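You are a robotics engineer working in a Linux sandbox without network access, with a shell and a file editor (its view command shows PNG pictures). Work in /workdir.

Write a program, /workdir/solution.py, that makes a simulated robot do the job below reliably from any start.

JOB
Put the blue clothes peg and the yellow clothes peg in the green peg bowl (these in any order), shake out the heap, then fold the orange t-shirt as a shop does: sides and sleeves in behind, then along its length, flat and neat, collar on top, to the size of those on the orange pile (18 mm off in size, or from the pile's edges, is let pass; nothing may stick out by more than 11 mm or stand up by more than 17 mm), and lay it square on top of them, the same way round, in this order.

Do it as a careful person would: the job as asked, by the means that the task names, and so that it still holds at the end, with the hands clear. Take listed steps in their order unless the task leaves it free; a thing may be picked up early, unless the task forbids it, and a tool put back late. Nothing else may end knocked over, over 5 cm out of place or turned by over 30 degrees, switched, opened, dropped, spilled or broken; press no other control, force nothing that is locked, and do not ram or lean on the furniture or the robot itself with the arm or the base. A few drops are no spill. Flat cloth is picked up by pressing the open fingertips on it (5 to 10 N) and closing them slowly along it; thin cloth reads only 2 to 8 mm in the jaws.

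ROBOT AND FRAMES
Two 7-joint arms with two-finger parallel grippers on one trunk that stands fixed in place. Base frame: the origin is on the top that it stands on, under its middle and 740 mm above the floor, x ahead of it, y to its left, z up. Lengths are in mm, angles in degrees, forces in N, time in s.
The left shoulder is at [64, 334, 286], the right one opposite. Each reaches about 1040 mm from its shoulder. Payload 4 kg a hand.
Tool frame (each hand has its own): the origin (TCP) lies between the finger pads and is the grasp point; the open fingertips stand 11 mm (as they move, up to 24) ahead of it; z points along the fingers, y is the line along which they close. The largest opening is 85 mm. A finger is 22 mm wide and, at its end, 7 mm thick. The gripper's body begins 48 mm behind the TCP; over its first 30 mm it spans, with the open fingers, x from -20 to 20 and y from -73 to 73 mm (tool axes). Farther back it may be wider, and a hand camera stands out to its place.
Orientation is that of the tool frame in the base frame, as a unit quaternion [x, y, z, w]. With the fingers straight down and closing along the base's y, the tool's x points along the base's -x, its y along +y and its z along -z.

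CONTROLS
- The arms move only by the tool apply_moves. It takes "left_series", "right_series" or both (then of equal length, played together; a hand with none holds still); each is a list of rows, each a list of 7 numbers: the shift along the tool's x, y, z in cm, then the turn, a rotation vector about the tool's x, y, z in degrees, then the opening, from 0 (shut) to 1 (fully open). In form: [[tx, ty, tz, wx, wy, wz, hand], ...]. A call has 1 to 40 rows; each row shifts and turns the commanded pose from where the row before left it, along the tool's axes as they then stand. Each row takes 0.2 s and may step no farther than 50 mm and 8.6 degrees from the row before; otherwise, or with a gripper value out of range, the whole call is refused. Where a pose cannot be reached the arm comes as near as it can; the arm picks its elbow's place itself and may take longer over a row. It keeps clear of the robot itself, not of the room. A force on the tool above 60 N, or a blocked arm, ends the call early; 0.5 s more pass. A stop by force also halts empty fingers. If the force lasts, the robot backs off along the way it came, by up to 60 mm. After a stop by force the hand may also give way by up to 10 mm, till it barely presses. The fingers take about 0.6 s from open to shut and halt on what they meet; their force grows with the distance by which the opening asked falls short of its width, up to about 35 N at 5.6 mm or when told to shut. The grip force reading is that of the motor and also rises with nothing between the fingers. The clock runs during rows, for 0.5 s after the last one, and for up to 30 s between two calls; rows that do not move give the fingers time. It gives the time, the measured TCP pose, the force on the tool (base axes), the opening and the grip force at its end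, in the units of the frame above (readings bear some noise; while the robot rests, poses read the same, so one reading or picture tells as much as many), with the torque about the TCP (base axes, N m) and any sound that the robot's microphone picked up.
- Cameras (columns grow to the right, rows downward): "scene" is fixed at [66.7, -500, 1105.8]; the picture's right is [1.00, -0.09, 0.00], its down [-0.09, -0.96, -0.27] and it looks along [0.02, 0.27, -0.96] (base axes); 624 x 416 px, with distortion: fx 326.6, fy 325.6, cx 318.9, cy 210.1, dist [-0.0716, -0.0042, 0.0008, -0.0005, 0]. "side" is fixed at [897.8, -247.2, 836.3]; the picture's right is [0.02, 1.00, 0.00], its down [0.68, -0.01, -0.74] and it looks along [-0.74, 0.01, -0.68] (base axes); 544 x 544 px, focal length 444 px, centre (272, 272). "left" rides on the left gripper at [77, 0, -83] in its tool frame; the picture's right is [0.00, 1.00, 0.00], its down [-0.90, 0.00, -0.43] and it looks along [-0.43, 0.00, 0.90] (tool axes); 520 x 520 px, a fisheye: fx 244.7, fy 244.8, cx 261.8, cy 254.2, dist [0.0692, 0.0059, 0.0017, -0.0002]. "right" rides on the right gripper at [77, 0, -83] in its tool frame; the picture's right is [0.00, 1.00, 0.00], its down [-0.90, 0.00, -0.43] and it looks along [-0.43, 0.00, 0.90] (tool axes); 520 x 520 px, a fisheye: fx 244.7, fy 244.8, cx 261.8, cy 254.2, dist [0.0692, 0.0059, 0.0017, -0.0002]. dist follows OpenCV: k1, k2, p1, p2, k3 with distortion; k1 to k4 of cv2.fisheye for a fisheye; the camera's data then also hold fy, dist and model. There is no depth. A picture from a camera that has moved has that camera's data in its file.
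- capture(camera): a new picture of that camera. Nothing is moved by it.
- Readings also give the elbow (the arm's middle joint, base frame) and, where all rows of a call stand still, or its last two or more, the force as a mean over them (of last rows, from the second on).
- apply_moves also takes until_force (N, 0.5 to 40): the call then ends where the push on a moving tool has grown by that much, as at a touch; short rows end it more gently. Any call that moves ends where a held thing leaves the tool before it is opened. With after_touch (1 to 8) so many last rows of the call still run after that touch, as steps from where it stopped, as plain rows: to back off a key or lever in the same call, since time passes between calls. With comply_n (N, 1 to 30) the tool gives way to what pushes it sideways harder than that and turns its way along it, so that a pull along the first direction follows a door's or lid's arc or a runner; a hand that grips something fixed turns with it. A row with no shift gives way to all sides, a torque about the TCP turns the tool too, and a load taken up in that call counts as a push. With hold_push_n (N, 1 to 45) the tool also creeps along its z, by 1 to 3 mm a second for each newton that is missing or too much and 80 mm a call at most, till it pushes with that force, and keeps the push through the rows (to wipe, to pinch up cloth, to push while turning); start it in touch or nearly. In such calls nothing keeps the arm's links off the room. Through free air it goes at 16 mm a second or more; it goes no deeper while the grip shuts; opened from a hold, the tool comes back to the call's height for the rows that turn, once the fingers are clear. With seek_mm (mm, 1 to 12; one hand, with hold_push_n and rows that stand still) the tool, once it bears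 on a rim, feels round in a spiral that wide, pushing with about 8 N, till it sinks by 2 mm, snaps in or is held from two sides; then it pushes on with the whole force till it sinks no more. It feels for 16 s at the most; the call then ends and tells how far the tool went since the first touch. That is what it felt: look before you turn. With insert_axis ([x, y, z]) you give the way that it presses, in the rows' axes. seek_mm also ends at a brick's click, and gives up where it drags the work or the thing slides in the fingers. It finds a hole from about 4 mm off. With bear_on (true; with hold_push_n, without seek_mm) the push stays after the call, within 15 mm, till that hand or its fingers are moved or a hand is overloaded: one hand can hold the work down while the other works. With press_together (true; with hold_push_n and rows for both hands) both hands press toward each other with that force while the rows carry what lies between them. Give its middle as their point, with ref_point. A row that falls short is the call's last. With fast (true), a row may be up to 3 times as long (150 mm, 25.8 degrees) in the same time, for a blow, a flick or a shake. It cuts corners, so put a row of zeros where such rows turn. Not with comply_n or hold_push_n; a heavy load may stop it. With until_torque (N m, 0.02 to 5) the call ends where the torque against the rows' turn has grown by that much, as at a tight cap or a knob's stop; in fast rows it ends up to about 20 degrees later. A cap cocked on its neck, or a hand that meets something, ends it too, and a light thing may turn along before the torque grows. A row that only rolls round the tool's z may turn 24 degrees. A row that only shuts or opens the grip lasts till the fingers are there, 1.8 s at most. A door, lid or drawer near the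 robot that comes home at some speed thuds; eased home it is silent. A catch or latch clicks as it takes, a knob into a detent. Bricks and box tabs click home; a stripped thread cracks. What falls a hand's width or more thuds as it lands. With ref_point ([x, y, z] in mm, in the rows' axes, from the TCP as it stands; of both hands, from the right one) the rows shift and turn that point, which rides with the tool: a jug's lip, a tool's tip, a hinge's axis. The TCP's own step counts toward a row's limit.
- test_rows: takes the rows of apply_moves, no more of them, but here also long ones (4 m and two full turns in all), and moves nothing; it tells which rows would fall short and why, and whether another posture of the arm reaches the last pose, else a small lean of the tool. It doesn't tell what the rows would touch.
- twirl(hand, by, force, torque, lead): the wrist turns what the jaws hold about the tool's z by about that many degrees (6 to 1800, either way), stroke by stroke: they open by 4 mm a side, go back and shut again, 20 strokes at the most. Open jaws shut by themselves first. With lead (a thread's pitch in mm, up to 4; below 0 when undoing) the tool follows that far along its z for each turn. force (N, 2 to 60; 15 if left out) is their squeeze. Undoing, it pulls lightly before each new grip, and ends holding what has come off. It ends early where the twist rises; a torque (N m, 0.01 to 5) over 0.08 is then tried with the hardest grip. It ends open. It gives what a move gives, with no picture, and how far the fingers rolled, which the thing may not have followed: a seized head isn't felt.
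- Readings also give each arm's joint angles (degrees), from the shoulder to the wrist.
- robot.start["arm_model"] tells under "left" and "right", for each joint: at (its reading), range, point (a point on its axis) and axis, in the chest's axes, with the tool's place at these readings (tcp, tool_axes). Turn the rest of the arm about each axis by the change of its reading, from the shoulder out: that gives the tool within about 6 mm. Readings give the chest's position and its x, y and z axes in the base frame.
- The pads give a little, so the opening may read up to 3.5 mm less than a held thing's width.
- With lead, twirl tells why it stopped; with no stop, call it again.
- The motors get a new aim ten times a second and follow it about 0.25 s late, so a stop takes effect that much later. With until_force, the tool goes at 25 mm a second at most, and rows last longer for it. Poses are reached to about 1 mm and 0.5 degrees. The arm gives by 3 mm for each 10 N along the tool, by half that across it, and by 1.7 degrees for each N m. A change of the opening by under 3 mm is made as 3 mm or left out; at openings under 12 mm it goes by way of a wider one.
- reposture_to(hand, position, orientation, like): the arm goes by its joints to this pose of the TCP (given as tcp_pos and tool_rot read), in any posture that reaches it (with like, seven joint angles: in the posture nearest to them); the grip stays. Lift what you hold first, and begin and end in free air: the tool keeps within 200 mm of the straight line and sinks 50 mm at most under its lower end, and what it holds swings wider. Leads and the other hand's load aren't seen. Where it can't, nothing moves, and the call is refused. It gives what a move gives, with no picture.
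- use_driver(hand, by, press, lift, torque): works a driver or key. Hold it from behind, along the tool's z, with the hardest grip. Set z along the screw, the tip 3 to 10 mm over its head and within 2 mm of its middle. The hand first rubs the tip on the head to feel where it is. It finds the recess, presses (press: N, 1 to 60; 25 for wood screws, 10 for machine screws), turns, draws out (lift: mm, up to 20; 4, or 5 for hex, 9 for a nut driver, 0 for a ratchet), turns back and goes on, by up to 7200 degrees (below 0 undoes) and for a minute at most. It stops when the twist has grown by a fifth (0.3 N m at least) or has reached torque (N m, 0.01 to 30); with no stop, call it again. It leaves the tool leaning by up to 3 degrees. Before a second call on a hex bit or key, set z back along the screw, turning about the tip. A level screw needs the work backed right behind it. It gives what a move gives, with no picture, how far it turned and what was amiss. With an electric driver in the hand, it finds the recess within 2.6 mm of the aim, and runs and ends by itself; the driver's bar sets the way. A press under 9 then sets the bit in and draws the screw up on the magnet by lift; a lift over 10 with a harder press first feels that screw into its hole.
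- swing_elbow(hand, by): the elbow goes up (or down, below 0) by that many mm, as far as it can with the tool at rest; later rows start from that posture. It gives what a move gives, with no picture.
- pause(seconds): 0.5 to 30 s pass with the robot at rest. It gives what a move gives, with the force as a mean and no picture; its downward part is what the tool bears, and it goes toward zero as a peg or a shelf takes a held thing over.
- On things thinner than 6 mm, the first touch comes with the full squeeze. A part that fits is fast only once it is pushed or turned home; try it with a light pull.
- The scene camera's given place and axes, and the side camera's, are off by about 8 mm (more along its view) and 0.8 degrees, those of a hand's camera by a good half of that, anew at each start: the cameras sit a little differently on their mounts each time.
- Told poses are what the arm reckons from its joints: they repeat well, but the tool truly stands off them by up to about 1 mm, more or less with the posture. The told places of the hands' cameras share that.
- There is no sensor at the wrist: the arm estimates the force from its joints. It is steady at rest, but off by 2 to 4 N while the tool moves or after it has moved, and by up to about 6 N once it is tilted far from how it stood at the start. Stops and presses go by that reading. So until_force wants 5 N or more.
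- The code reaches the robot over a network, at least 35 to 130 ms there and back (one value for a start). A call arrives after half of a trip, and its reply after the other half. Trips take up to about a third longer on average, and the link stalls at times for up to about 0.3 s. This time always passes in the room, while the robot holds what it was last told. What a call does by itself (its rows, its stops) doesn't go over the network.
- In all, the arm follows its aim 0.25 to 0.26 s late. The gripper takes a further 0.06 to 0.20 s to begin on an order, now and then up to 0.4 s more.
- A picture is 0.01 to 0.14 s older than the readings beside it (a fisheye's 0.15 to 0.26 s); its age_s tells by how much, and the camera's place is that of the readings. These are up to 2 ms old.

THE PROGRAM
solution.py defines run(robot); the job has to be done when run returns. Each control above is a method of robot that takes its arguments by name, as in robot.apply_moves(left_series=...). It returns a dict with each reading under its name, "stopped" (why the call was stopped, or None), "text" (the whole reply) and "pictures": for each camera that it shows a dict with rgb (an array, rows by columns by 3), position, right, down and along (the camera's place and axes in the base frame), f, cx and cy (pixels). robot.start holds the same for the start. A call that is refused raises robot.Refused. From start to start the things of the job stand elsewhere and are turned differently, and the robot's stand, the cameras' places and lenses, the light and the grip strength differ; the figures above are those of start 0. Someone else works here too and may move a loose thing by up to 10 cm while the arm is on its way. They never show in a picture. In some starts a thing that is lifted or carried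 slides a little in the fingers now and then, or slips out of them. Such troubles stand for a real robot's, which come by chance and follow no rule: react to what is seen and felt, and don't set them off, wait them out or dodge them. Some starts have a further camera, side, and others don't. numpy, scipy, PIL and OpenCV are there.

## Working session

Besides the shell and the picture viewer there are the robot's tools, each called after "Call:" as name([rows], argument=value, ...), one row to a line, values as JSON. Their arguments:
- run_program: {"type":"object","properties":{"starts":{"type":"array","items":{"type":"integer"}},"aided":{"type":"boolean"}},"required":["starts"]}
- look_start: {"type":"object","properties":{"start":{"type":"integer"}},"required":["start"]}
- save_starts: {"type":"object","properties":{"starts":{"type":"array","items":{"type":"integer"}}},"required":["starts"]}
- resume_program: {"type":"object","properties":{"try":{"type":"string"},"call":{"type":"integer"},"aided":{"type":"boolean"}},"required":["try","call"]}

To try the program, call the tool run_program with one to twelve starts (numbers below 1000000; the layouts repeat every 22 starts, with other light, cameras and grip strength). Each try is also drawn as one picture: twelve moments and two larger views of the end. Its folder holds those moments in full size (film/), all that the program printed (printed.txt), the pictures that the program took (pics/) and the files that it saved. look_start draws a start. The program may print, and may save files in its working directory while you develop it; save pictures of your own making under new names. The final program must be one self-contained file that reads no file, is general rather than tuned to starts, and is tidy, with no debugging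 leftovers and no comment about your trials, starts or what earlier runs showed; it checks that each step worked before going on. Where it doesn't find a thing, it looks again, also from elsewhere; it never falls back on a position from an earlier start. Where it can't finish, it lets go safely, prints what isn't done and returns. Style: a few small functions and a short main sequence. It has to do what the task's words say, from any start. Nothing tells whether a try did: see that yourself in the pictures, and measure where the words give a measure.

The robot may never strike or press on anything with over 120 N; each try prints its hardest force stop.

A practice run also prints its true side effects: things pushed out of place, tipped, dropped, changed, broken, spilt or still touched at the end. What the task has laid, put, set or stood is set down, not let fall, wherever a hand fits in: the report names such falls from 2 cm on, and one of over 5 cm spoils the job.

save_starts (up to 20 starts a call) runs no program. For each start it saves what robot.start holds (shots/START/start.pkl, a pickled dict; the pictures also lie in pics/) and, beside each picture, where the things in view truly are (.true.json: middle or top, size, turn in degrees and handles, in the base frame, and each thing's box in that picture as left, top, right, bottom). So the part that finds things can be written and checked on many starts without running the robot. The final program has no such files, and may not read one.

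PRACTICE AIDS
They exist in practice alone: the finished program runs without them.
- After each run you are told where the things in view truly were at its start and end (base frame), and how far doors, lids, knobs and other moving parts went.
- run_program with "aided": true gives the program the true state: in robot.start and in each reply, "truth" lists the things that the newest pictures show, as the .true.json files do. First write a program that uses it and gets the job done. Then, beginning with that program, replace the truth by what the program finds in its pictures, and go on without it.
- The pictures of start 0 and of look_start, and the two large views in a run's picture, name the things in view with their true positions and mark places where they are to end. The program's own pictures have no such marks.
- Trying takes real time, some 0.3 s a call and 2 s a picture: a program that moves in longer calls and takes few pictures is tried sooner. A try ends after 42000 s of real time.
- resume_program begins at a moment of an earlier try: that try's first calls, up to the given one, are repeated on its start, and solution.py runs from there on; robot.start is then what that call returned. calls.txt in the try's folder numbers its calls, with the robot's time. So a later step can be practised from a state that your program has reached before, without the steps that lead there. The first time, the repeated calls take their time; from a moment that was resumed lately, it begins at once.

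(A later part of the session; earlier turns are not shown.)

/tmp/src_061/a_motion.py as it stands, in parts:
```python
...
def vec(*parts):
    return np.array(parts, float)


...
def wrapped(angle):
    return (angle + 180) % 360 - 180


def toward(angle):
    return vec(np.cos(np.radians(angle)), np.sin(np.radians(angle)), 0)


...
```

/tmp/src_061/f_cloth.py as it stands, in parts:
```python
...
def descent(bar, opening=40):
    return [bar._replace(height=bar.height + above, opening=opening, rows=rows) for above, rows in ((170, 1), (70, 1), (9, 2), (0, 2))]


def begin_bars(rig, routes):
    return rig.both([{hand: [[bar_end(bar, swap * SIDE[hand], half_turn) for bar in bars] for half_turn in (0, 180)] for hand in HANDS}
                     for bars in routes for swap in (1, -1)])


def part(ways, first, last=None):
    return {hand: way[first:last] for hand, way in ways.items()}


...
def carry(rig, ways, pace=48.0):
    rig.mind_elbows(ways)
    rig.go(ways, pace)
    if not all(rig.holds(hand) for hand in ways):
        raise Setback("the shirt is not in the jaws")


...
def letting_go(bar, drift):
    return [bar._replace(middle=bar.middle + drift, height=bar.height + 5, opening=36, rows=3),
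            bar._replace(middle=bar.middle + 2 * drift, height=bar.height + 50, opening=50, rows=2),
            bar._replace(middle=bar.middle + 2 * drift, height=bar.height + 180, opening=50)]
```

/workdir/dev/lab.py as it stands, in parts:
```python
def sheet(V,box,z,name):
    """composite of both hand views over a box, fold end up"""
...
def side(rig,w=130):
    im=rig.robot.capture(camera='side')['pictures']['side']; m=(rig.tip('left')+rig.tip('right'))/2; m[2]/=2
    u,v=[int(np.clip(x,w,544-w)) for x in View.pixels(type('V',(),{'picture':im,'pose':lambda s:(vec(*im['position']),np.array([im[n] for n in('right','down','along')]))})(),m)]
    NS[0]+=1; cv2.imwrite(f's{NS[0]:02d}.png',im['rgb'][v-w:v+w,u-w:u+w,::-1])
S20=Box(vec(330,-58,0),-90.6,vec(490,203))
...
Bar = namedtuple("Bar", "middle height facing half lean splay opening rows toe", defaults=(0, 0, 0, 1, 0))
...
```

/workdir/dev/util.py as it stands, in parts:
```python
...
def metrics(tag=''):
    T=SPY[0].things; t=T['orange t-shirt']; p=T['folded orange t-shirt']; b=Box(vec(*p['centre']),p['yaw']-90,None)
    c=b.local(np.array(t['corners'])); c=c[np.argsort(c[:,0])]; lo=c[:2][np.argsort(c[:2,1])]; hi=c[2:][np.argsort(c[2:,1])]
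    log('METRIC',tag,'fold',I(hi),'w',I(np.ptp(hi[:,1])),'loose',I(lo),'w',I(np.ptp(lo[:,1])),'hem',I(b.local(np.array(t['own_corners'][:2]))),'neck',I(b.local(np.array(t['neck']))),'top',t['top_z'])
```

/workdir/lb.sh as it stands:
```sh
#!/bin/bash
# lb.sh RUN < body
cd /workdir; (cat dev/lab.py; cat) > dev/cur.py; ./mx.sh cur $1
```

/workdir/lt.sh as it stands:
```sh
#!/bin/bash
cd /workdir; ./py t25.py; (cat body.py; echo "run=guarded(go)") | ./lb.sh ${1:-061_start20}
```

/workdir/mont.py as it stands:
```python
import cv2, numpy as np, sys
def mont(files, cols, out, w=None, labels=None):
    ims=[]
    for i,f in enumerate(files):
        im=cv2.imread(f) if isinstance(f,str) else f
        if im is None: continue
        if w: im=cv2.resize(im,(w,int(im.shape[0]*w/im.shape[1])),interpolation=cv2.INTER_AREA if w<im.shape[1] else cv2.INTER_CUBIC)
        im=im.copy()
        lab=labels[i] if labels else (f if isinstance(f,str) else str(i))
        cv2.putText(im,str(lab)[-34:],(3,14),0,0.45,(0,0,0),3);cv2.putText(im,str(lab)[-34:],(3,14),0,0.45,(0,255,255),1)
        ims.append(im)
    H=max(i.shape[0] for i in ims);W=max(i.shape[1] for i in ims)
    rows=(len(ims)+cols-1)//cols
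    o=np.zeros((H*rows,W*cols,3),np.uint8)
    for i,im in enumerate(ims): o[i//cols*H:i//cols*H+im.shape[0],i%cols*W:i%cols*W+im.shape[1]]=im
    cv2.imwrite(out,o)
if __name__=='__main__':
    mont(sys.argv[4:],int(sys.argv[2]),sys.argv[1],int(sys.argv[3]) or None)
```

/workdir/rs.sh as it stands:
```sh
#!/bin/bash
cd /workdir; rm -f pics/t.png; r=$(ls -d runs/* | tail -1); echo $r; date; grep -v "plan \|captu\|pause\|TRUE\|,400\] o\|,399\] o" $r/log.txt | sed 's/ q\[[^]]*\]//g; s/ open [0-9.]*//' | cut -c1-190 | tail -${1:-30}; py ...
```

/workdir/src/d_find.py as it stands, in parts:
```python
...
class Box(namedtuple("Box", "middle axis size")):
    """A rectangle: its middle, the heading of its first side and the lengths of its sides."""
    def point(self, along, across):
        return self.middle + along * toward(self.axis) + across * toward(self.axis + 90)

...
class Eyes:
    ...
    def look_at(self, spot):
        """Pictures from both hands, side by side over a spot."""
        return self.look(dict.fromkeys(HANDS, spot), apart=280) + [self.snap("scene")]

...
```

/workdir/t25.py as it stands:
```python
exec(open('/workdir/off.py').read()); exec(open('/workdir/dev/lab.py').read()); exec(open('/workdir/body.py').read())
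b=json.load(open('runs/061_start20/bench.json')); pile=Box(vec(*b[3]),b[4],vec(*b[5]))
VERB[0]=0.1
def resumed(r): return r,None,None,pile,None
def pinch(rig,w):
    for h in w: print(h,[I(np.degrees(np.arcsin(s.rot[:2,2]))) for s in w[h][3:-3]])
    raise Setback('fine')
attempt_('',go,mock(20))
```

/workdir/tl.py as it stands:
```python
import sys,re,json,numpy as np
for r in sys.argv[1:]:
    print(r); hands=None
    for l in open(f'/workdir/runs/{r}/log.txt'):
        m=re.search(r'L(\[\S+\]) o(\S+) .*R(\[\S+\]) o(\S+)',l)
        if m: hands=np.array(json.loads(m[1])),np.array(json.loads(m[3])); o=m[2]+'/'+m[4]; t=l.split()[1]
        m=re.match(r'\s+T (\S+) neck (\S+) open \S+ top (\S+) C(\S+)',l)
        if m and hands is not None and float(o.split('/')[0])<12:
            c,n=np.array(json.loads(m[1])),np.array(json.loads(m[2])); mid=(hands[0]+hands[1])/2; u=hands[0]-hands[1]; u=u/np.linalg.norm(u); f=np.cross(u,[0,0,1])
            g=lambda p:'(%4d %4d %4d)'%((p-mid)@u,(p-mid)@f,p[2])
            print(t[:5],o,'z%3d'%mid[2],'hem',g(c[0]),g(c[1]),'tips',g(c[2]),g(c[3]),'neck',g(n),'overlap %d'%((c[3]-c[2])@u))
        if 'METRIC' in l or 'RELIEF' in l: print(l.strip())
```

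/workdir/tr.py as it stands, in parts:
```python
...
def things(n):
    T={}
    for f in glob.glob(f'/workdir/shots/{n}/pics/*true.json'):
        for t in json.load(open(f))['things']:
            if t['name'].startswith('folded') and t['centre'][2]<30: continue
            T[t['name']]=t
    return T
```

Call:
resume_program(try="061_start20", call=211, aided=true)

```text
start 20: the program ran to its end; ended at 431 s after 22 calls; force stops 0; side effects: pile board was pushed out of place; picture: runs/074_start20/film.png
truly, at the start (base frame, mm): blue clothes peg middle [361.0, -34.0, 20.0], turned 77.0 degrees; green peg bowl middle [241.0, -32.0, 32.0], turned 89.0 degrees; yellow clothes peg middle [421.0, -35.0, 20.0], turned 101.0 degrees; orange t-shirt middle [77.0, -725.0, 35.0], its own corners (two of the hem, then the upper outer ends) [[157.0, -722.0, 2.0], [82.0, -749.0, 2.0], [50.0, -628.0, 1.0], [144.0, -791.0, 3.0]], the middle of its top edge [-21.0, -684.0, 2.0], 18% lying open; folded orange t-shirt middle [323.0, -226.0, 43.0], turned 90.0 degrees; folded orange t-shirt middle [317.0, -232.0, 22.0], turned 88.0 degrees; shirt board middle [319.0, -159.0, 6.0], turned 89.0 degrees
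truly, at the end (base frame, mm): blue clothes peg middle [228.0, 505.0, 28.0], turned 90.0 degrees; green peg bowl middle [240.0, 505.0, 32.0], turned 91.0 degrees; yellow clothes peg middle [251.0, 506.0, 27.0], turned 94.0 degrees; orange t-shirt middle [333.0, 308.0, 64.0], its own corners (two of the hem, then the upper outer ends) [[204.0, 274.0, 63.0], [211.0, 360.0, 65.0], [311.0, 281.0, 71.0], [275.0, 317.0, 60.0]], the middle of its top edge [221.0, 298.0, 61.0], 29% lying open; folded orange t-shirt middle [326.0, 312.0, 43.0], turned 91.0 degrees; folded orange t-shirt middle [320.0, 306.0, 22.0], turned 88.0 degrees; shirt board middle [321.0, 380.0, 6.0], turned 89.0 degrees
```

```bash
cd /workdir && ./rs.sh 0 4; python3 tl.py $(ls runs | tail -1)
```

```text
runs/074_start20
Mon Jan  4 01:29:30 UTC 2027
074_start20
[401| 6.9/8.4 z 29 hem ( -45  225    2) (  43  219    2) tips ( -40 -105   10) (  47 -121    2) neck (  -8 -210    2) overlap 88
[405| 6.4/6.9 z111 hem ( -37  -88    1) (  41  -95    2) tips ( -33  -79   59) (  50  -90   43) neck (   0 -169    2) overlap 84
[406| 6.4/6.9 z209 hem ( -41 -104   10) (  42  -94   21) tips ( -39  -37   98) (  43  -50   81) neck (  -8 -101    9) overlap 82
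[409| 6.4/6.9 z326 hem ( -34  -13   73) (  42  -10   81) tips ( -36  -15  189) (  23   -6  154) neck ( -15  -27   92) overlap 60
[413| 6.0/6.4 z331 hem ( -36  -10   73) (  36  -17   84) tips ( -33  -23  193) (   9   -8  151) neck ( -16  -28   99) overlap 43
[418| 6.0/6.9 z 90 hem ( -35 -235   63) (  50 -228   66) tips ( -27 -128   71) (   7 -164   60) neck ( -11 -218   61) overlap 35
RELIEF [62, 68, 73, 78, 92] [98, 84]
METRIC  fold [[115, -95], [120, 94]] w 189 loose [[-121, -96], [-111, 104]] w 200 hem [[-123, -36], [-114, 50]] neck [-105, -12] top 87.0
```

View /workdir/pics/t.png

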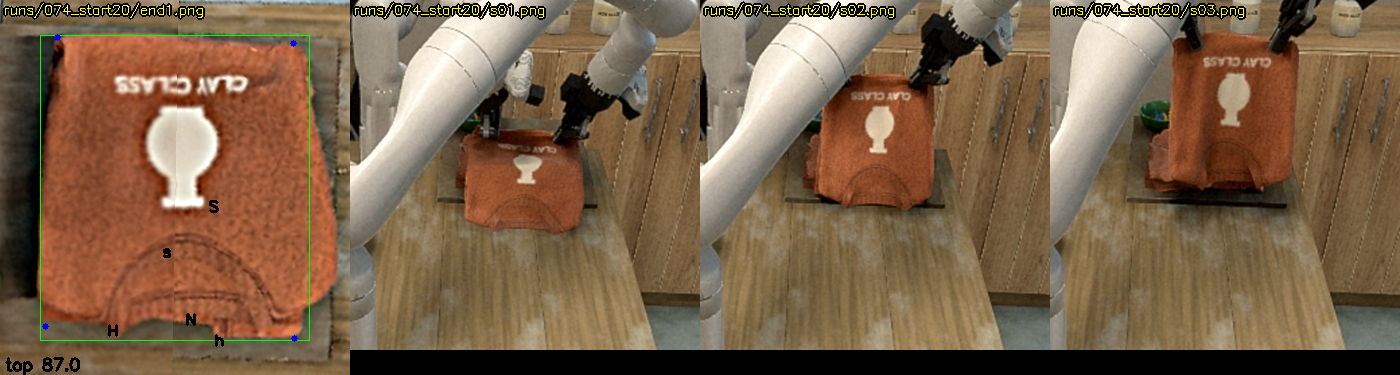

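```bash
cd /workdir && cat >> dev/lab.py <<'EOF'
def trialq(robot,strip,along,half,splay,first,stages,cuts=(),opening=50,drift=8,pace=48,lat=3):
    rig,spy,eyes,pile,bench=resumed(robot)
    grip = Bar(strip.point(along, 0), 0, strip.axis + 180, half, 0, splay); ahead=toward(grip.facing)
    facing = grip.facing + wrapped(pile.axis + 1 - grip.facing)
    def over(along, height, lean, splay, across=0, turned=0):
        return Bar(pile.point(along, lat+across), pile.middle[2] + height, facing+turned, half+1, lean, splay)
    route=[grip._replace(middle=grip.middle+a*ahead,height=z,lean=l,half=half+1,splay=sp) for a,z,l,sp in first]+[over(*a) for a in stages]
    ways = pinch(rig, begin_bars(rig, [descent(grip, opening) + route + letting_go(route[-1], drift * toward(facing))]))
    marks=sorted({0,len(route),*cuts})
    for a,b in zip(marks,marks[1:]):
        carry(rig,part(ways,a,b),pace if a else 48)
        if b in cuts: side(rig)
    rig.go(part(ways, -3))
    V=eyes.look_at(pile.middle); p=spy.things['folded orange t-shirt']; sheet(V,Box(vec(*p['centre']),p['yaw']-90,None),76,'end1'); metrics()
EOF
for v in "0 -60 55 -90 -20 20" "20 -90 45 -70 -60 10" "40 -120 45 -40 -100 5"; do set -- $v; cat > body.py <<EOF
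def go(robot):
    s=27
    trialq(robot,S20,2,57,14,((15,40,0,14),(120,60,10,14),(220,80,0,16),(335,95,-25,20),(330,190,-25,s)),
      [($1,235,-10,s,$2,$3),($4,245,10,s,$5,$6),(-145,235,30,s),(-135,200,30,s),(-65,185,30,s),(10,145,30,s),(55,90,30,s),(74,36,25,20),(103,22,25,12)],cuts=(4,))
EOF
./py t25.py | tee /tmp/o; grep -q fine /tmp/o && break; done; ./lt.sh >/dev/null
```

```text
   left room -0.57 at leg 10.00 miss 0 alone -0.57 q[3, -12, 43, 121, -14, 87, 109] p[217, 363, 314] z[1, -48, -88]
  SETBACK a place is out of reach

left [[14, 0], [12, -10], [8, 4], [13, 31], [24, 25], [6, -1], [-4, -28], [-26, -27], [-26, -27], [-26, -27], [-26, -27], [-26, -27], [-23, -20], [-24, -12]]
right [[-14, 0], [-14, -10], [-16, 0], [-20, 24], [-23, 22], [-12, 25], [-13, 25], [-26, 27], [-26, 27], [-26, 27], [-26, 27], [-26, 27], [-23, 20], [-23, 20]]
  SETBACK fine
```

```bash
cd /workdir && ls runs | tail -5 && wc -l src/*.py && cat src/a_motion.py src/b_rig.py
```

```text
070_start20
071_start20
072_start20
073_start20
074_start20
  166 src/a_motion.py
  212 src/b_rig.py
  135 src/c_eyes.py
  192 src/d_find.py
  108 src/e_pegs.py
   79 src/f_cloth.py
  185 src/g_spread.py
   94 src/h_fold.py
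   51 src/i_main.py
 1222 total
from collections import namedtuple
from contextlib import suppress

import cv2
import numpy as np
from scipy import ndimage, optimize
from scipy.spatial.transform import Rotation

HANDS = ("left", "right")
OTHER = {"left": "right", "right": "left"}
SIDE = {"left": 1, "right": -1}
UP = np.array([0.0, 0.0, 1.0])
JAWS = 85.0
CAMERA = 77.0
WRIST = 310.0


class Setback(Exception):
    """A step did not work out."""


# ---------------------------------------------------------------- geometry

def vec(*parts):
    return np.array(parts, float)


def unit(v):
    return np.asarray(v, float) / np.linalg.norm(v)


def at(point, z):
    return vec(point[0], point[1], z)


def heading(v):
    return np.degrees(np.arctan2(v[1], v[0]))


def wrapped(angle):
    return (angle + 180) % 360 - 180


def toward(angle):
    return vec(np.cos(np.radians(angle)), np.sin(np.radians(angle)), 0)


def turn(axis, angle):
    return Rotation.from_rotvec(unit(axis) * np.radians(angle)).as_matrix()


def aim(azimuth, elevation, roll=0.0):
    """Tool axes with the fingers pointing this way; without roll the camera is on top."""
    level = np.column_stack([UP, vec(0, -1, 0), vec(1, 0, 0)])
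    return turn(UP, azimuth) @ turn(vec(0, -1, 0), elevation) @ level @ turn(UP, roll)


def tip_reach(opening):
    """How far the fingertips stand ahead of the TCP."""
    return np.interp(opening, [0, 25, 38, 51, 68, 85], [24.4, 24.1, 23.1, 21.2, 17.4, 11.4])


# ---------------------------------------------------------------- arms

Step = namedtuple("Step", "pos rot opening rows", defaults=(None, None, None, 1))


def touching(point, height, rot, opening=0.0, rows=1):
    """The step that brings the fingertips over a point."""
    return Step(at(point, height) - rot[:, 2] * tip_reach(opening), rot, opening, rows)


def filled(way, start):
    """The way with all that its steps leave out taken from the step before."""
    steps = [start]
    for step in way:
        steps.append(Step(*[old if new is None else new for old, new in zip(steps[-1], step)]))
    return steps[1:]


def sampled(way, parts=8):
    """Positions and axes at even parts of each leg of a way."""
    share = np.arange(1, parts + 1)[:, None] / parts
    pos, rot = [way[0].pos[None]], [way[0].rot[None]]
    for a, b in zip(way, way[1:]):
        pos.append(a.pos + share * (b.pos - a.pos))
        rot.append(a.rot @ Rotation.from_rotvec(share * Rotation.from_matrix(a.rot.T @ b.rot).as_rotvec()).as_matrix())
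    return np.concatenate(pos), np.concatenate(rot)


class Chain:
    """Kinematics of one arm, for many postures at once."""

    HAND_BALLS = np.array([[0, 0, -240], [0, 0, -170], [0, 0, -110], [0, 40, -65], [0, -40, -65],
                           [77, 0, -88], [55, 25, -165], [55, -25, -165], [0, 0, 0]], float)
    RADII = np.array([48, 48, 48, 48, 44, 42, 42, 42, 42, 44, 42, 24, 24, 34, 24, 24, 24], float)

    def __init__(self, model, chest):
        self.rest = np.radians(model["at"])
        self.low, self.high = np.radians(model["range"]).T
        self.points = np.array(model["point"]) + chest
        self.axes = np.array([unit(a) for a in model["axis"]])
        self.tcp = np.array(model["tcp"]) + chest
        self.tool = Rotation.from_matrix(np.array(model["tool_axes"]).T).as_matrix()
        self.cross = np.array([np.cross(np.eye(3), a) for a in self.axes])
        self.foot = at(self.points[0], 0)

    def place(self, q):
        """TCP, tool axes, joint points and joint axes."""
        change = (q - self.rest)[..., None, None]
        turns = np.eye(3) + np.sin(change) * self.cross + (1 - np.cos(change)) * (self.cross @ self.cross)
        rot, shift = np.eye(3)[None], np.zeros((len(q), 3))
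        points, axes = np.empty((2, len(q), 7, 3))
        for i in range(7):
            points[:, i], axes[:, i] = rot @ self.points[i] + shift, rot @ self.axes[i]
            rot = rot @ turns[:, i]
            shift = points[:, i] - rot @ self.points[i]
        return rot @ self.tcp + shift, rot @ self.tool, points, axes

    def solve(self, q, pos, rot, rounds):
        """Least joint motion to a pose, as the arm itself does it, and what is left over in mm."""
        for _ in range(rounds):
            tcp, tool, points, axes = self.place(q)
            miss = np.hstack([(pos - tcp) / 300, Rotation.from_matrix(rot @ tool.swapaxes(1, 2)).as_rotvec()])
            jac = np.concatenate([np.cross(axes, tcp[:, None] - points) / 300, axes], 2)
            step = (jac @ np.linalg.solve(jac.swapaxes(1, 2) @ jac + 5e-4 * np.eye(6), miss[..., None]))[..., 0]
            step /= np.maximum(1, 2 * np.abs(step).max(1, keepdims=True))
            q = np.clip(q + step, self.low, self.high)
        return q, 300 * np.linalg.norm(miss, axis=1)

    def balls(self, q):
        """Middles of the balls that cover the arm."""
        tcp, tool, points, _ = self.place(q)
        share = np.arange(1, 5)[:, None] / 4
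        links = [points[:, a, None] + share * (points[:, b, None] - points[:, a, None]) for a, b in ((1, 3), (3, 5))]
        return np.concatenate(links + [tcp[:, None] + self.HAND_BALLS @ tool.swapaxes(1, 2)], 1)

    def strain(self, tip, fingers):
        """How far the arm is from ease with the fingertips here, for each of these directions of the fingers."""
        wrist = tip - fingers * (WRIST + 20) - self.points[1]
        span, out = np.linalg.norm(wrist, axis=1), np.linalg.norm(wrist[:, :2], axis=1)
        upper, fore = np.linalg.norm(self.points[[3, 5]] - self.points[[1, 3]], axis=1)
        slope = np.arctan2(wrist[:, 2], out) - np.arccos(np.clip((span ** 2 + fore ** 2 - upper ** 2) / (2 * span * fore), -1, 1))
        forearm = np.c_[wrist[:, :2] * (np.cos(slope) / out)[:, None], np.sin(slope)]
        bend = np.degrees(np.arccos((forearm * fingers).sum(1).clip(-1, 1)))
        return (np.maximum([span - 695, 275 - span, 220 - out, 3 * (bend - 98)], 0) ** 2).sum(0)

    def eased(self, step):
        """The step with the tool leant about its tip as far as the arm needs it; low down the jaws stay nearly level."""
        tip = step.pos + step.rot[:, 2] * tip_reach(step.opening)
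        leans, awry = np.mgrid[-60:61:4, -60:61:4, :1].reshape(3, -1).T, 0
        if tip[2] < 80:
            level, awry = np.mgrid[-30:31, -4:5:4].reshape(2, -1)
            leans = np.outer(level, step.rot[:, 1]) + np.outer(awry, np.cross(UP, step.rot[:, 1]))
        turns = Rotation.from_rotvec(np.radians(leans))
        costs = (leans ** 2).sum(1) / 4 + 45 * awry ** 2 + self.strain(tip, turns.apply(step.rot[:, 2]))
        lean = turns[costs.argmin()].as_matrix()
        return step._replace(pos=tip + lean @ (step.pos - tip), rot=lean @ step.rot)

    def postures(self, pos, rot):
        """Postures with the elbow up that reach a pose."""
        bearing = np.radians(heading(pos - WRIST * rot[:, 2] - self.foot)) * self.axes[0, 2]
        seeds = [[bearing + swing, 0.6, swing * 1.2, 1.6, twist, bend, roll]
                 for swing in (-0.7, -0.35, 0, 0.35, 0.7) for twist, bend in ((0, 0.9), (0, -0.9)) for roll in (-2, 0, 2)]
        q, miss = self.solve(np.array(seeds), pos, rot, 16)
        return q[miss < 1]


Plan = namedtuple("Plan", "merit room way posture track")


class Rig:
    """Both arms: readings, planning of postures and moves."""

    def __init__(self, robot):
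        self.robot, self.state = robot, robot.start
        chest = vec(*robot.start["chest position"])
        self.chain = {h: Chain(robot.start["arm_model"][h], chest) for h in HANDS}
        self.asked = {h: self.opening(h) for h in HANDS}
        self.posts = {"mast": (vec(0, 0), 25, 2000), "mast foot": (vec(30, 0), 45, 110),
                      "room behind the left shoulder": (vec(-20, 700), 260, 2000)}
        self.walls = []

    def pos(self, hand):
        return vec(*self.state[hand + "_tcp_pos"])

    def rot(self, hand):
        return Rotation.from_quat(self.state[hand + "_tool_rot"]).as_matrix()

    def opening(self, hand):
        return self.state[hand + "_opening"]

    def force(self, hand):
        return vec(*self.state[hand + "_contact_force"])

    def joints(self, hand):
        return np.radians([self.state[hand + "_joint angles"]])

    def here(self, hand):
        return Step(self.pos(hand), self.rot(hand), self.asked[hand])

    def tip(self, hand):
        return self.pos(hand) + self.rot(hand)[:, 2] * tip_reach(self.opening(hand))

    def holds(self, hand):
        return self.asked[hand] < 12 and self.opening(hand) > self.asked[hand] + 0.6

    def wait(self, seconds):
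        self.state = self.robot.pause(seconds=seconds)

    def move(self, ways, pace=48.0, **options):
        """Plays the hands' ways together, leg by leg, at `pace` mm a row at most."""
        count = max(len(way) for way in ways.values())
        ways = {h: filled([Step()] + way + [Step()] * (count - len(way)), self.here(h)) for h, way in ways.items()}
        series = {h: [] for h in ways}
        for i in range(count):
            legs = {h: (w[i], w[i + 1], Rotation.from_matrix(w[i].rot.T @ w[i + 1].rot).as_rotvec()) for h, w in ways.items()}
            rows = int(np.ceil(max(max(np.linalg.norm(b.pos - a.pos) / pace, b.rows,
                                       np.degrees(np.linalg.norm(spin)) / max(8.4, pace / 5.9)) for a, b, spin in legs.values())))
            for h, (a, b, spin) in legs.items():
                for k in range(rows):
                    axes = a.rot @ Rotation.from_rotvec(spin * k / rows).as_matrix()
                    opening = np.clip((a.opening + (b.opening - a.opening) * (k + 1) / rows) / JAWS, 0, 1)
                    series[h].append(np.r_[(b.pos - a.pos) @ axes / rows / 10, np.degrees(spin) / rows, opening].tolist())
        for first in range(0, len(series[h]), 40):
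            part = {h: rows[first:first + 40] for h, rows in series.items()}
            fast = {"fast": True} if pace > 50 else {}
            self.state = self.robot.apply_moves(**{h + "_series": rows for h, rows in part.items()}, **options, **fast)
            self.asked.update({h: rows[-1][6] * JAWS for h, rows in part.items()})
            if self.state["stopped"]:
                return False
        return all(np.linalg.norm(self.pos(h) - way[-1].pos) < 15 for h, way in ways.items())

    def go(self, ways, pace=48.0):
        if not self.move(ways, pace):
            raise Setback(self.state["stopped"] or "a move fell short")

    def room(self, hand, q, others):
        """How well postures keep off joint limits and obstacles: below 0 they do not, 1 is ample."""
        chain = self.chain[hand]
        balls = chain.balls(q)
        gaps = [balls[..., 2] + np.where(np.arange(len(Chain.RADII)) < 16, 12, 99)]
        for centre, radius, height in [*self.posts.values(), (self.chain[OTHER[hand]].foot[:2], 55, 335)]:
            gaps.append(np.hypot(np.maximum(np.linalg.norm(balls[..., :2] - centre, axis=2) - radius, 0),
                                 np.maximum(balls[..., 2] - height, 0)))
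        own = np.hypot(np.linalg.norm(balls[..., :2] - chain.foot[:2], axis=2), np.maximum(balls[..., 2] - 286, 0)) - 52
        gaps.append(np.where(np.arange(len(Chain.RADII)) > 5, own, 999))
        gaps += [(balls - point) @ normal for point, normal in self.walls]
        if others is not None:
            gaps.append((np.linalg.norm(balls[:, :, None] - others, axis=3) - Chain.RADII).min(2))
        clear = (np.min(gaps, 0) - Chain.RADII).min(1)
        slack = np.degrees(np.minimum(q - chain.low, chain.high - q)) / vec(25, 15, 25, 8, 25, 12, 20)
        return np.minimum((clear - 10) / 40, slack.min(1) - 0.1), balls

    def trace(self, hand, q, ways, others=None):
        """Follows one way for each posture: the least room on it, the last postures and the balls all along."""
        cache = {id(way): way for way in ways}
        cache = {key: sampled(way) for key, way in cache.items()}
        pos, rot = (np.stack([cache[id(way)][k] for way in ways], 1) for k in (0, 1))
        least, track = np.ones(len(q)), []
        for k in range(len(pos)):
            q, miss = self.chain[hand].solve(q, pos[k], rot[k], 3)
            room, balls = self.room(hand, q, None if others is None else others[min(k, len(others) - 1)])
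            least = np.minimum(least, np.where(miss > 6, -miss / 20, room))
            track.append(balls)
        return least, q, np.stack(track, 1)

    def mind_elbows(self, ways):
        """Raises an elbow that has drifted, where the arm gets through these ways better for it."""
        ways = {h: [self.here(h)] + way for h, way in ways.items()}
        tracks = {h: self.trace(h, self.joints(h), [way])[2][0] for h, way in ways.items()}
        for hand, way in ways.items():
            q = np.r_[self.joints(hand), self.chain[hand].postures(way[0].pos, way[0].rot)]
            raised = np.argmin(4 * np.abs(q[:, 2]) + np.abs(q - q[0])[:, 4:].max(1))
            now, then = self.trace(hand, q[[0, raised]], [way, way], tracks.get(OTHER[hand]))[0]
            if now < min(0, then - 0.3):
                with suppress(self.robot.Refused):
                    self.state = self.robot.swing_elbow(hand=hand, by=150)

    def standing(self, hand):
        return self.chain[hand].balls(self.joints(hand))

    def body(self, camera):
        """Balls (x, y, z, radius) that cover what this camera may see of the robot."""
        balls = [vec(0, 0, 50, 85)]
        for hand in HANDS:
            balls += [vec(*self.chain[hand].foot[:2], z, 58) for z in range(20, 320, 55)]
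            if hand != camera:
                balls += [*np.c_[self.standing(hand)[0], 1.6 * Chain.RADII], vec(*self.pos(hand), 35 + self.opening(hand) / 2)]
        return np.array(balls)

    def plan(self, hand, ways, others=None):
        """The best of several ways (earlier ones are preferred) and the posture to begin it in."""
        ways = [[self.chain[hand].eased(step) for step in filled(way, self.here(hand))] for way in ways]
        starts = [self.chain[hand].postures(way[0].pos, way[0].rot) for way in ways]
        which = np.concatenate([np.full(len(q), i) for i, q in enumerate(starts)]).astype(int)
        if not len(which):
            return Plan(-99, -99, ways[0], None, None)
        starts = np.concatenate(starts)
        room, ends, track = self.trace(hand, starts, [ways[i] for i in which], others)
        awkward = (np.abs(starts[:, 2]) + np.abs(ends[:, 2])) / 8 + np.abs(starts - self.joints(hand)).max(1) / 12
        merit = room + 2 * np.minimum(room, 0.25) - awkward - 0.4 * which / len(ways)
        best = merit.argmax()
        return Plan(merit[best], room[best], ways[which[best]], starts[best], track[best])

    def enter(self, hand, plan, others=None, detour=True):
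        """Brings the hand to the first pose of a plan, straight if that leaves it room; returns the track ahead of it."""
        first = plan.way[0]
        room, q, _ = self.trace(hand, self.joints(hand), [[self.here(hand), first]], self.standing(OTHER[hand]))
        rest = self.trace(hand, q, [plan.way], others)[0]
        if min(room[0], rest[0]) < min(plan.room - 0.03, 0.6) or np.abs(q - plan.posture)[0, :3].max() > 0.6:
            try:
                self.state = self.robot.reposture_to(hand=hand, position=first.pos.tolist(), like=np.degrees(plan.posture).tolist(),
                                                     orientation=Rotation.from_matrix(first.rot).as_quat().tolist())
            except self.robot.Refused:
                if room[0] < -0.1 and detour:
                    self.stand_aside(hand)
                    return self.enter(hand, plan, others, detour=False)
                if room[0] < -0.1:
                    raise Setback(f"the {hand} arm finds no way")
        self.go({hand: [first]})
        return self.trace(hand, self.joints(hand), [plan.way])[2][0]

    def begin(self, plans):
        """Goes to the beginnings of these plans and returns the rest of their ways."""
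        if min(plan.room for plan in plans.values()) < -0.12:
            raise Setback("a place is out of reach")
        free = {h: self.room(h, plan.posture[None], self.standing(OTHER[h]))[0][0] for h, plan in plans.items()}
        order = sorted(plans, key=free.get, reverse=True)
        if len(plans) > 1 and free[order[0]] < min(0.3, plans[order[0]].room - 0.05):
            self.stand_aside(order[1])
        tracks = {hand: plan.track for hand, plan in plans.items()}
        for hand in order:
            tracks[hand] = self.enter(hand, plans[hand], tracks.get(OTHER[hand]))
        return {hand: plan.way[1:] for hand, plan in plans.items()}

    def aside(self, hand):
        """A plan that takes this hand out of the other's way."""
        return self.plan(hand, [[Step(at(self.chain[hand].foot + 320 * toward(15 * SIDE[hand]), 400), aim(15 * SIDE[hand], -90))]])

    def stand_aside(self, hand):
        self.enter(hand, self.aside(hand), detour=False)

    def one(self, ways, hands=HANDS):
        """Begins the best of these ways with the hand that suits it; returns that hand and the rest of the way."""
        plans = {h: self.plan(h, ways, self.aside(OTHER[h]).track) for h in hands}
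        hand = max(plans, key=lambda h: plans[h].merit)
        plan = plans[hand]
        if self.trace(hand, plan.posture[None], [plan.way], self.standing(OTHER[hand]))[0][0] < plan.room - 0.01:
            self.stand_aside(OTHER[hand])
        return hand, self.begin({hand: plan})[hand]

    def pair(self, choices):
        """Plans for both hands, to be played together, from the ways that each has to choose from."""
        plans = {"left": self.plan("left", choices["left"])}
        for hand in ("right", "left", "right"):
            plans[hand] = self.plan(hand, choices[hand], plans[OTHER[hand]].track)
            if not -0.7 < plans[hand].room < 0.7:
                break
        return plans

    def both(self, options):
        """Begins the first of these pairs of choices that leaves ample room, else the best one."""
        best = None
        for rank, choices in enumerate(options):
            plans = self.pair(choices)
            merit = min(plan.merit for plan in plans.values()) - 0.03 * rank
            if best is None or merit > best[0]:
                best = merit, plans
            if merit > 0.7:
                break
        return self.begin(best[1])


def open_hands(rig, hands):
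    for hand in hands:
        above = Step(at(rig.pos(hand), max(rig.pos(hand)[2], 230)), rig.rot(hand), 50)
        rig.move({hand: [Step(opening=max(rig.asked[hand], 30), rows=3), rig.chain[hand].eased(above)]})
```

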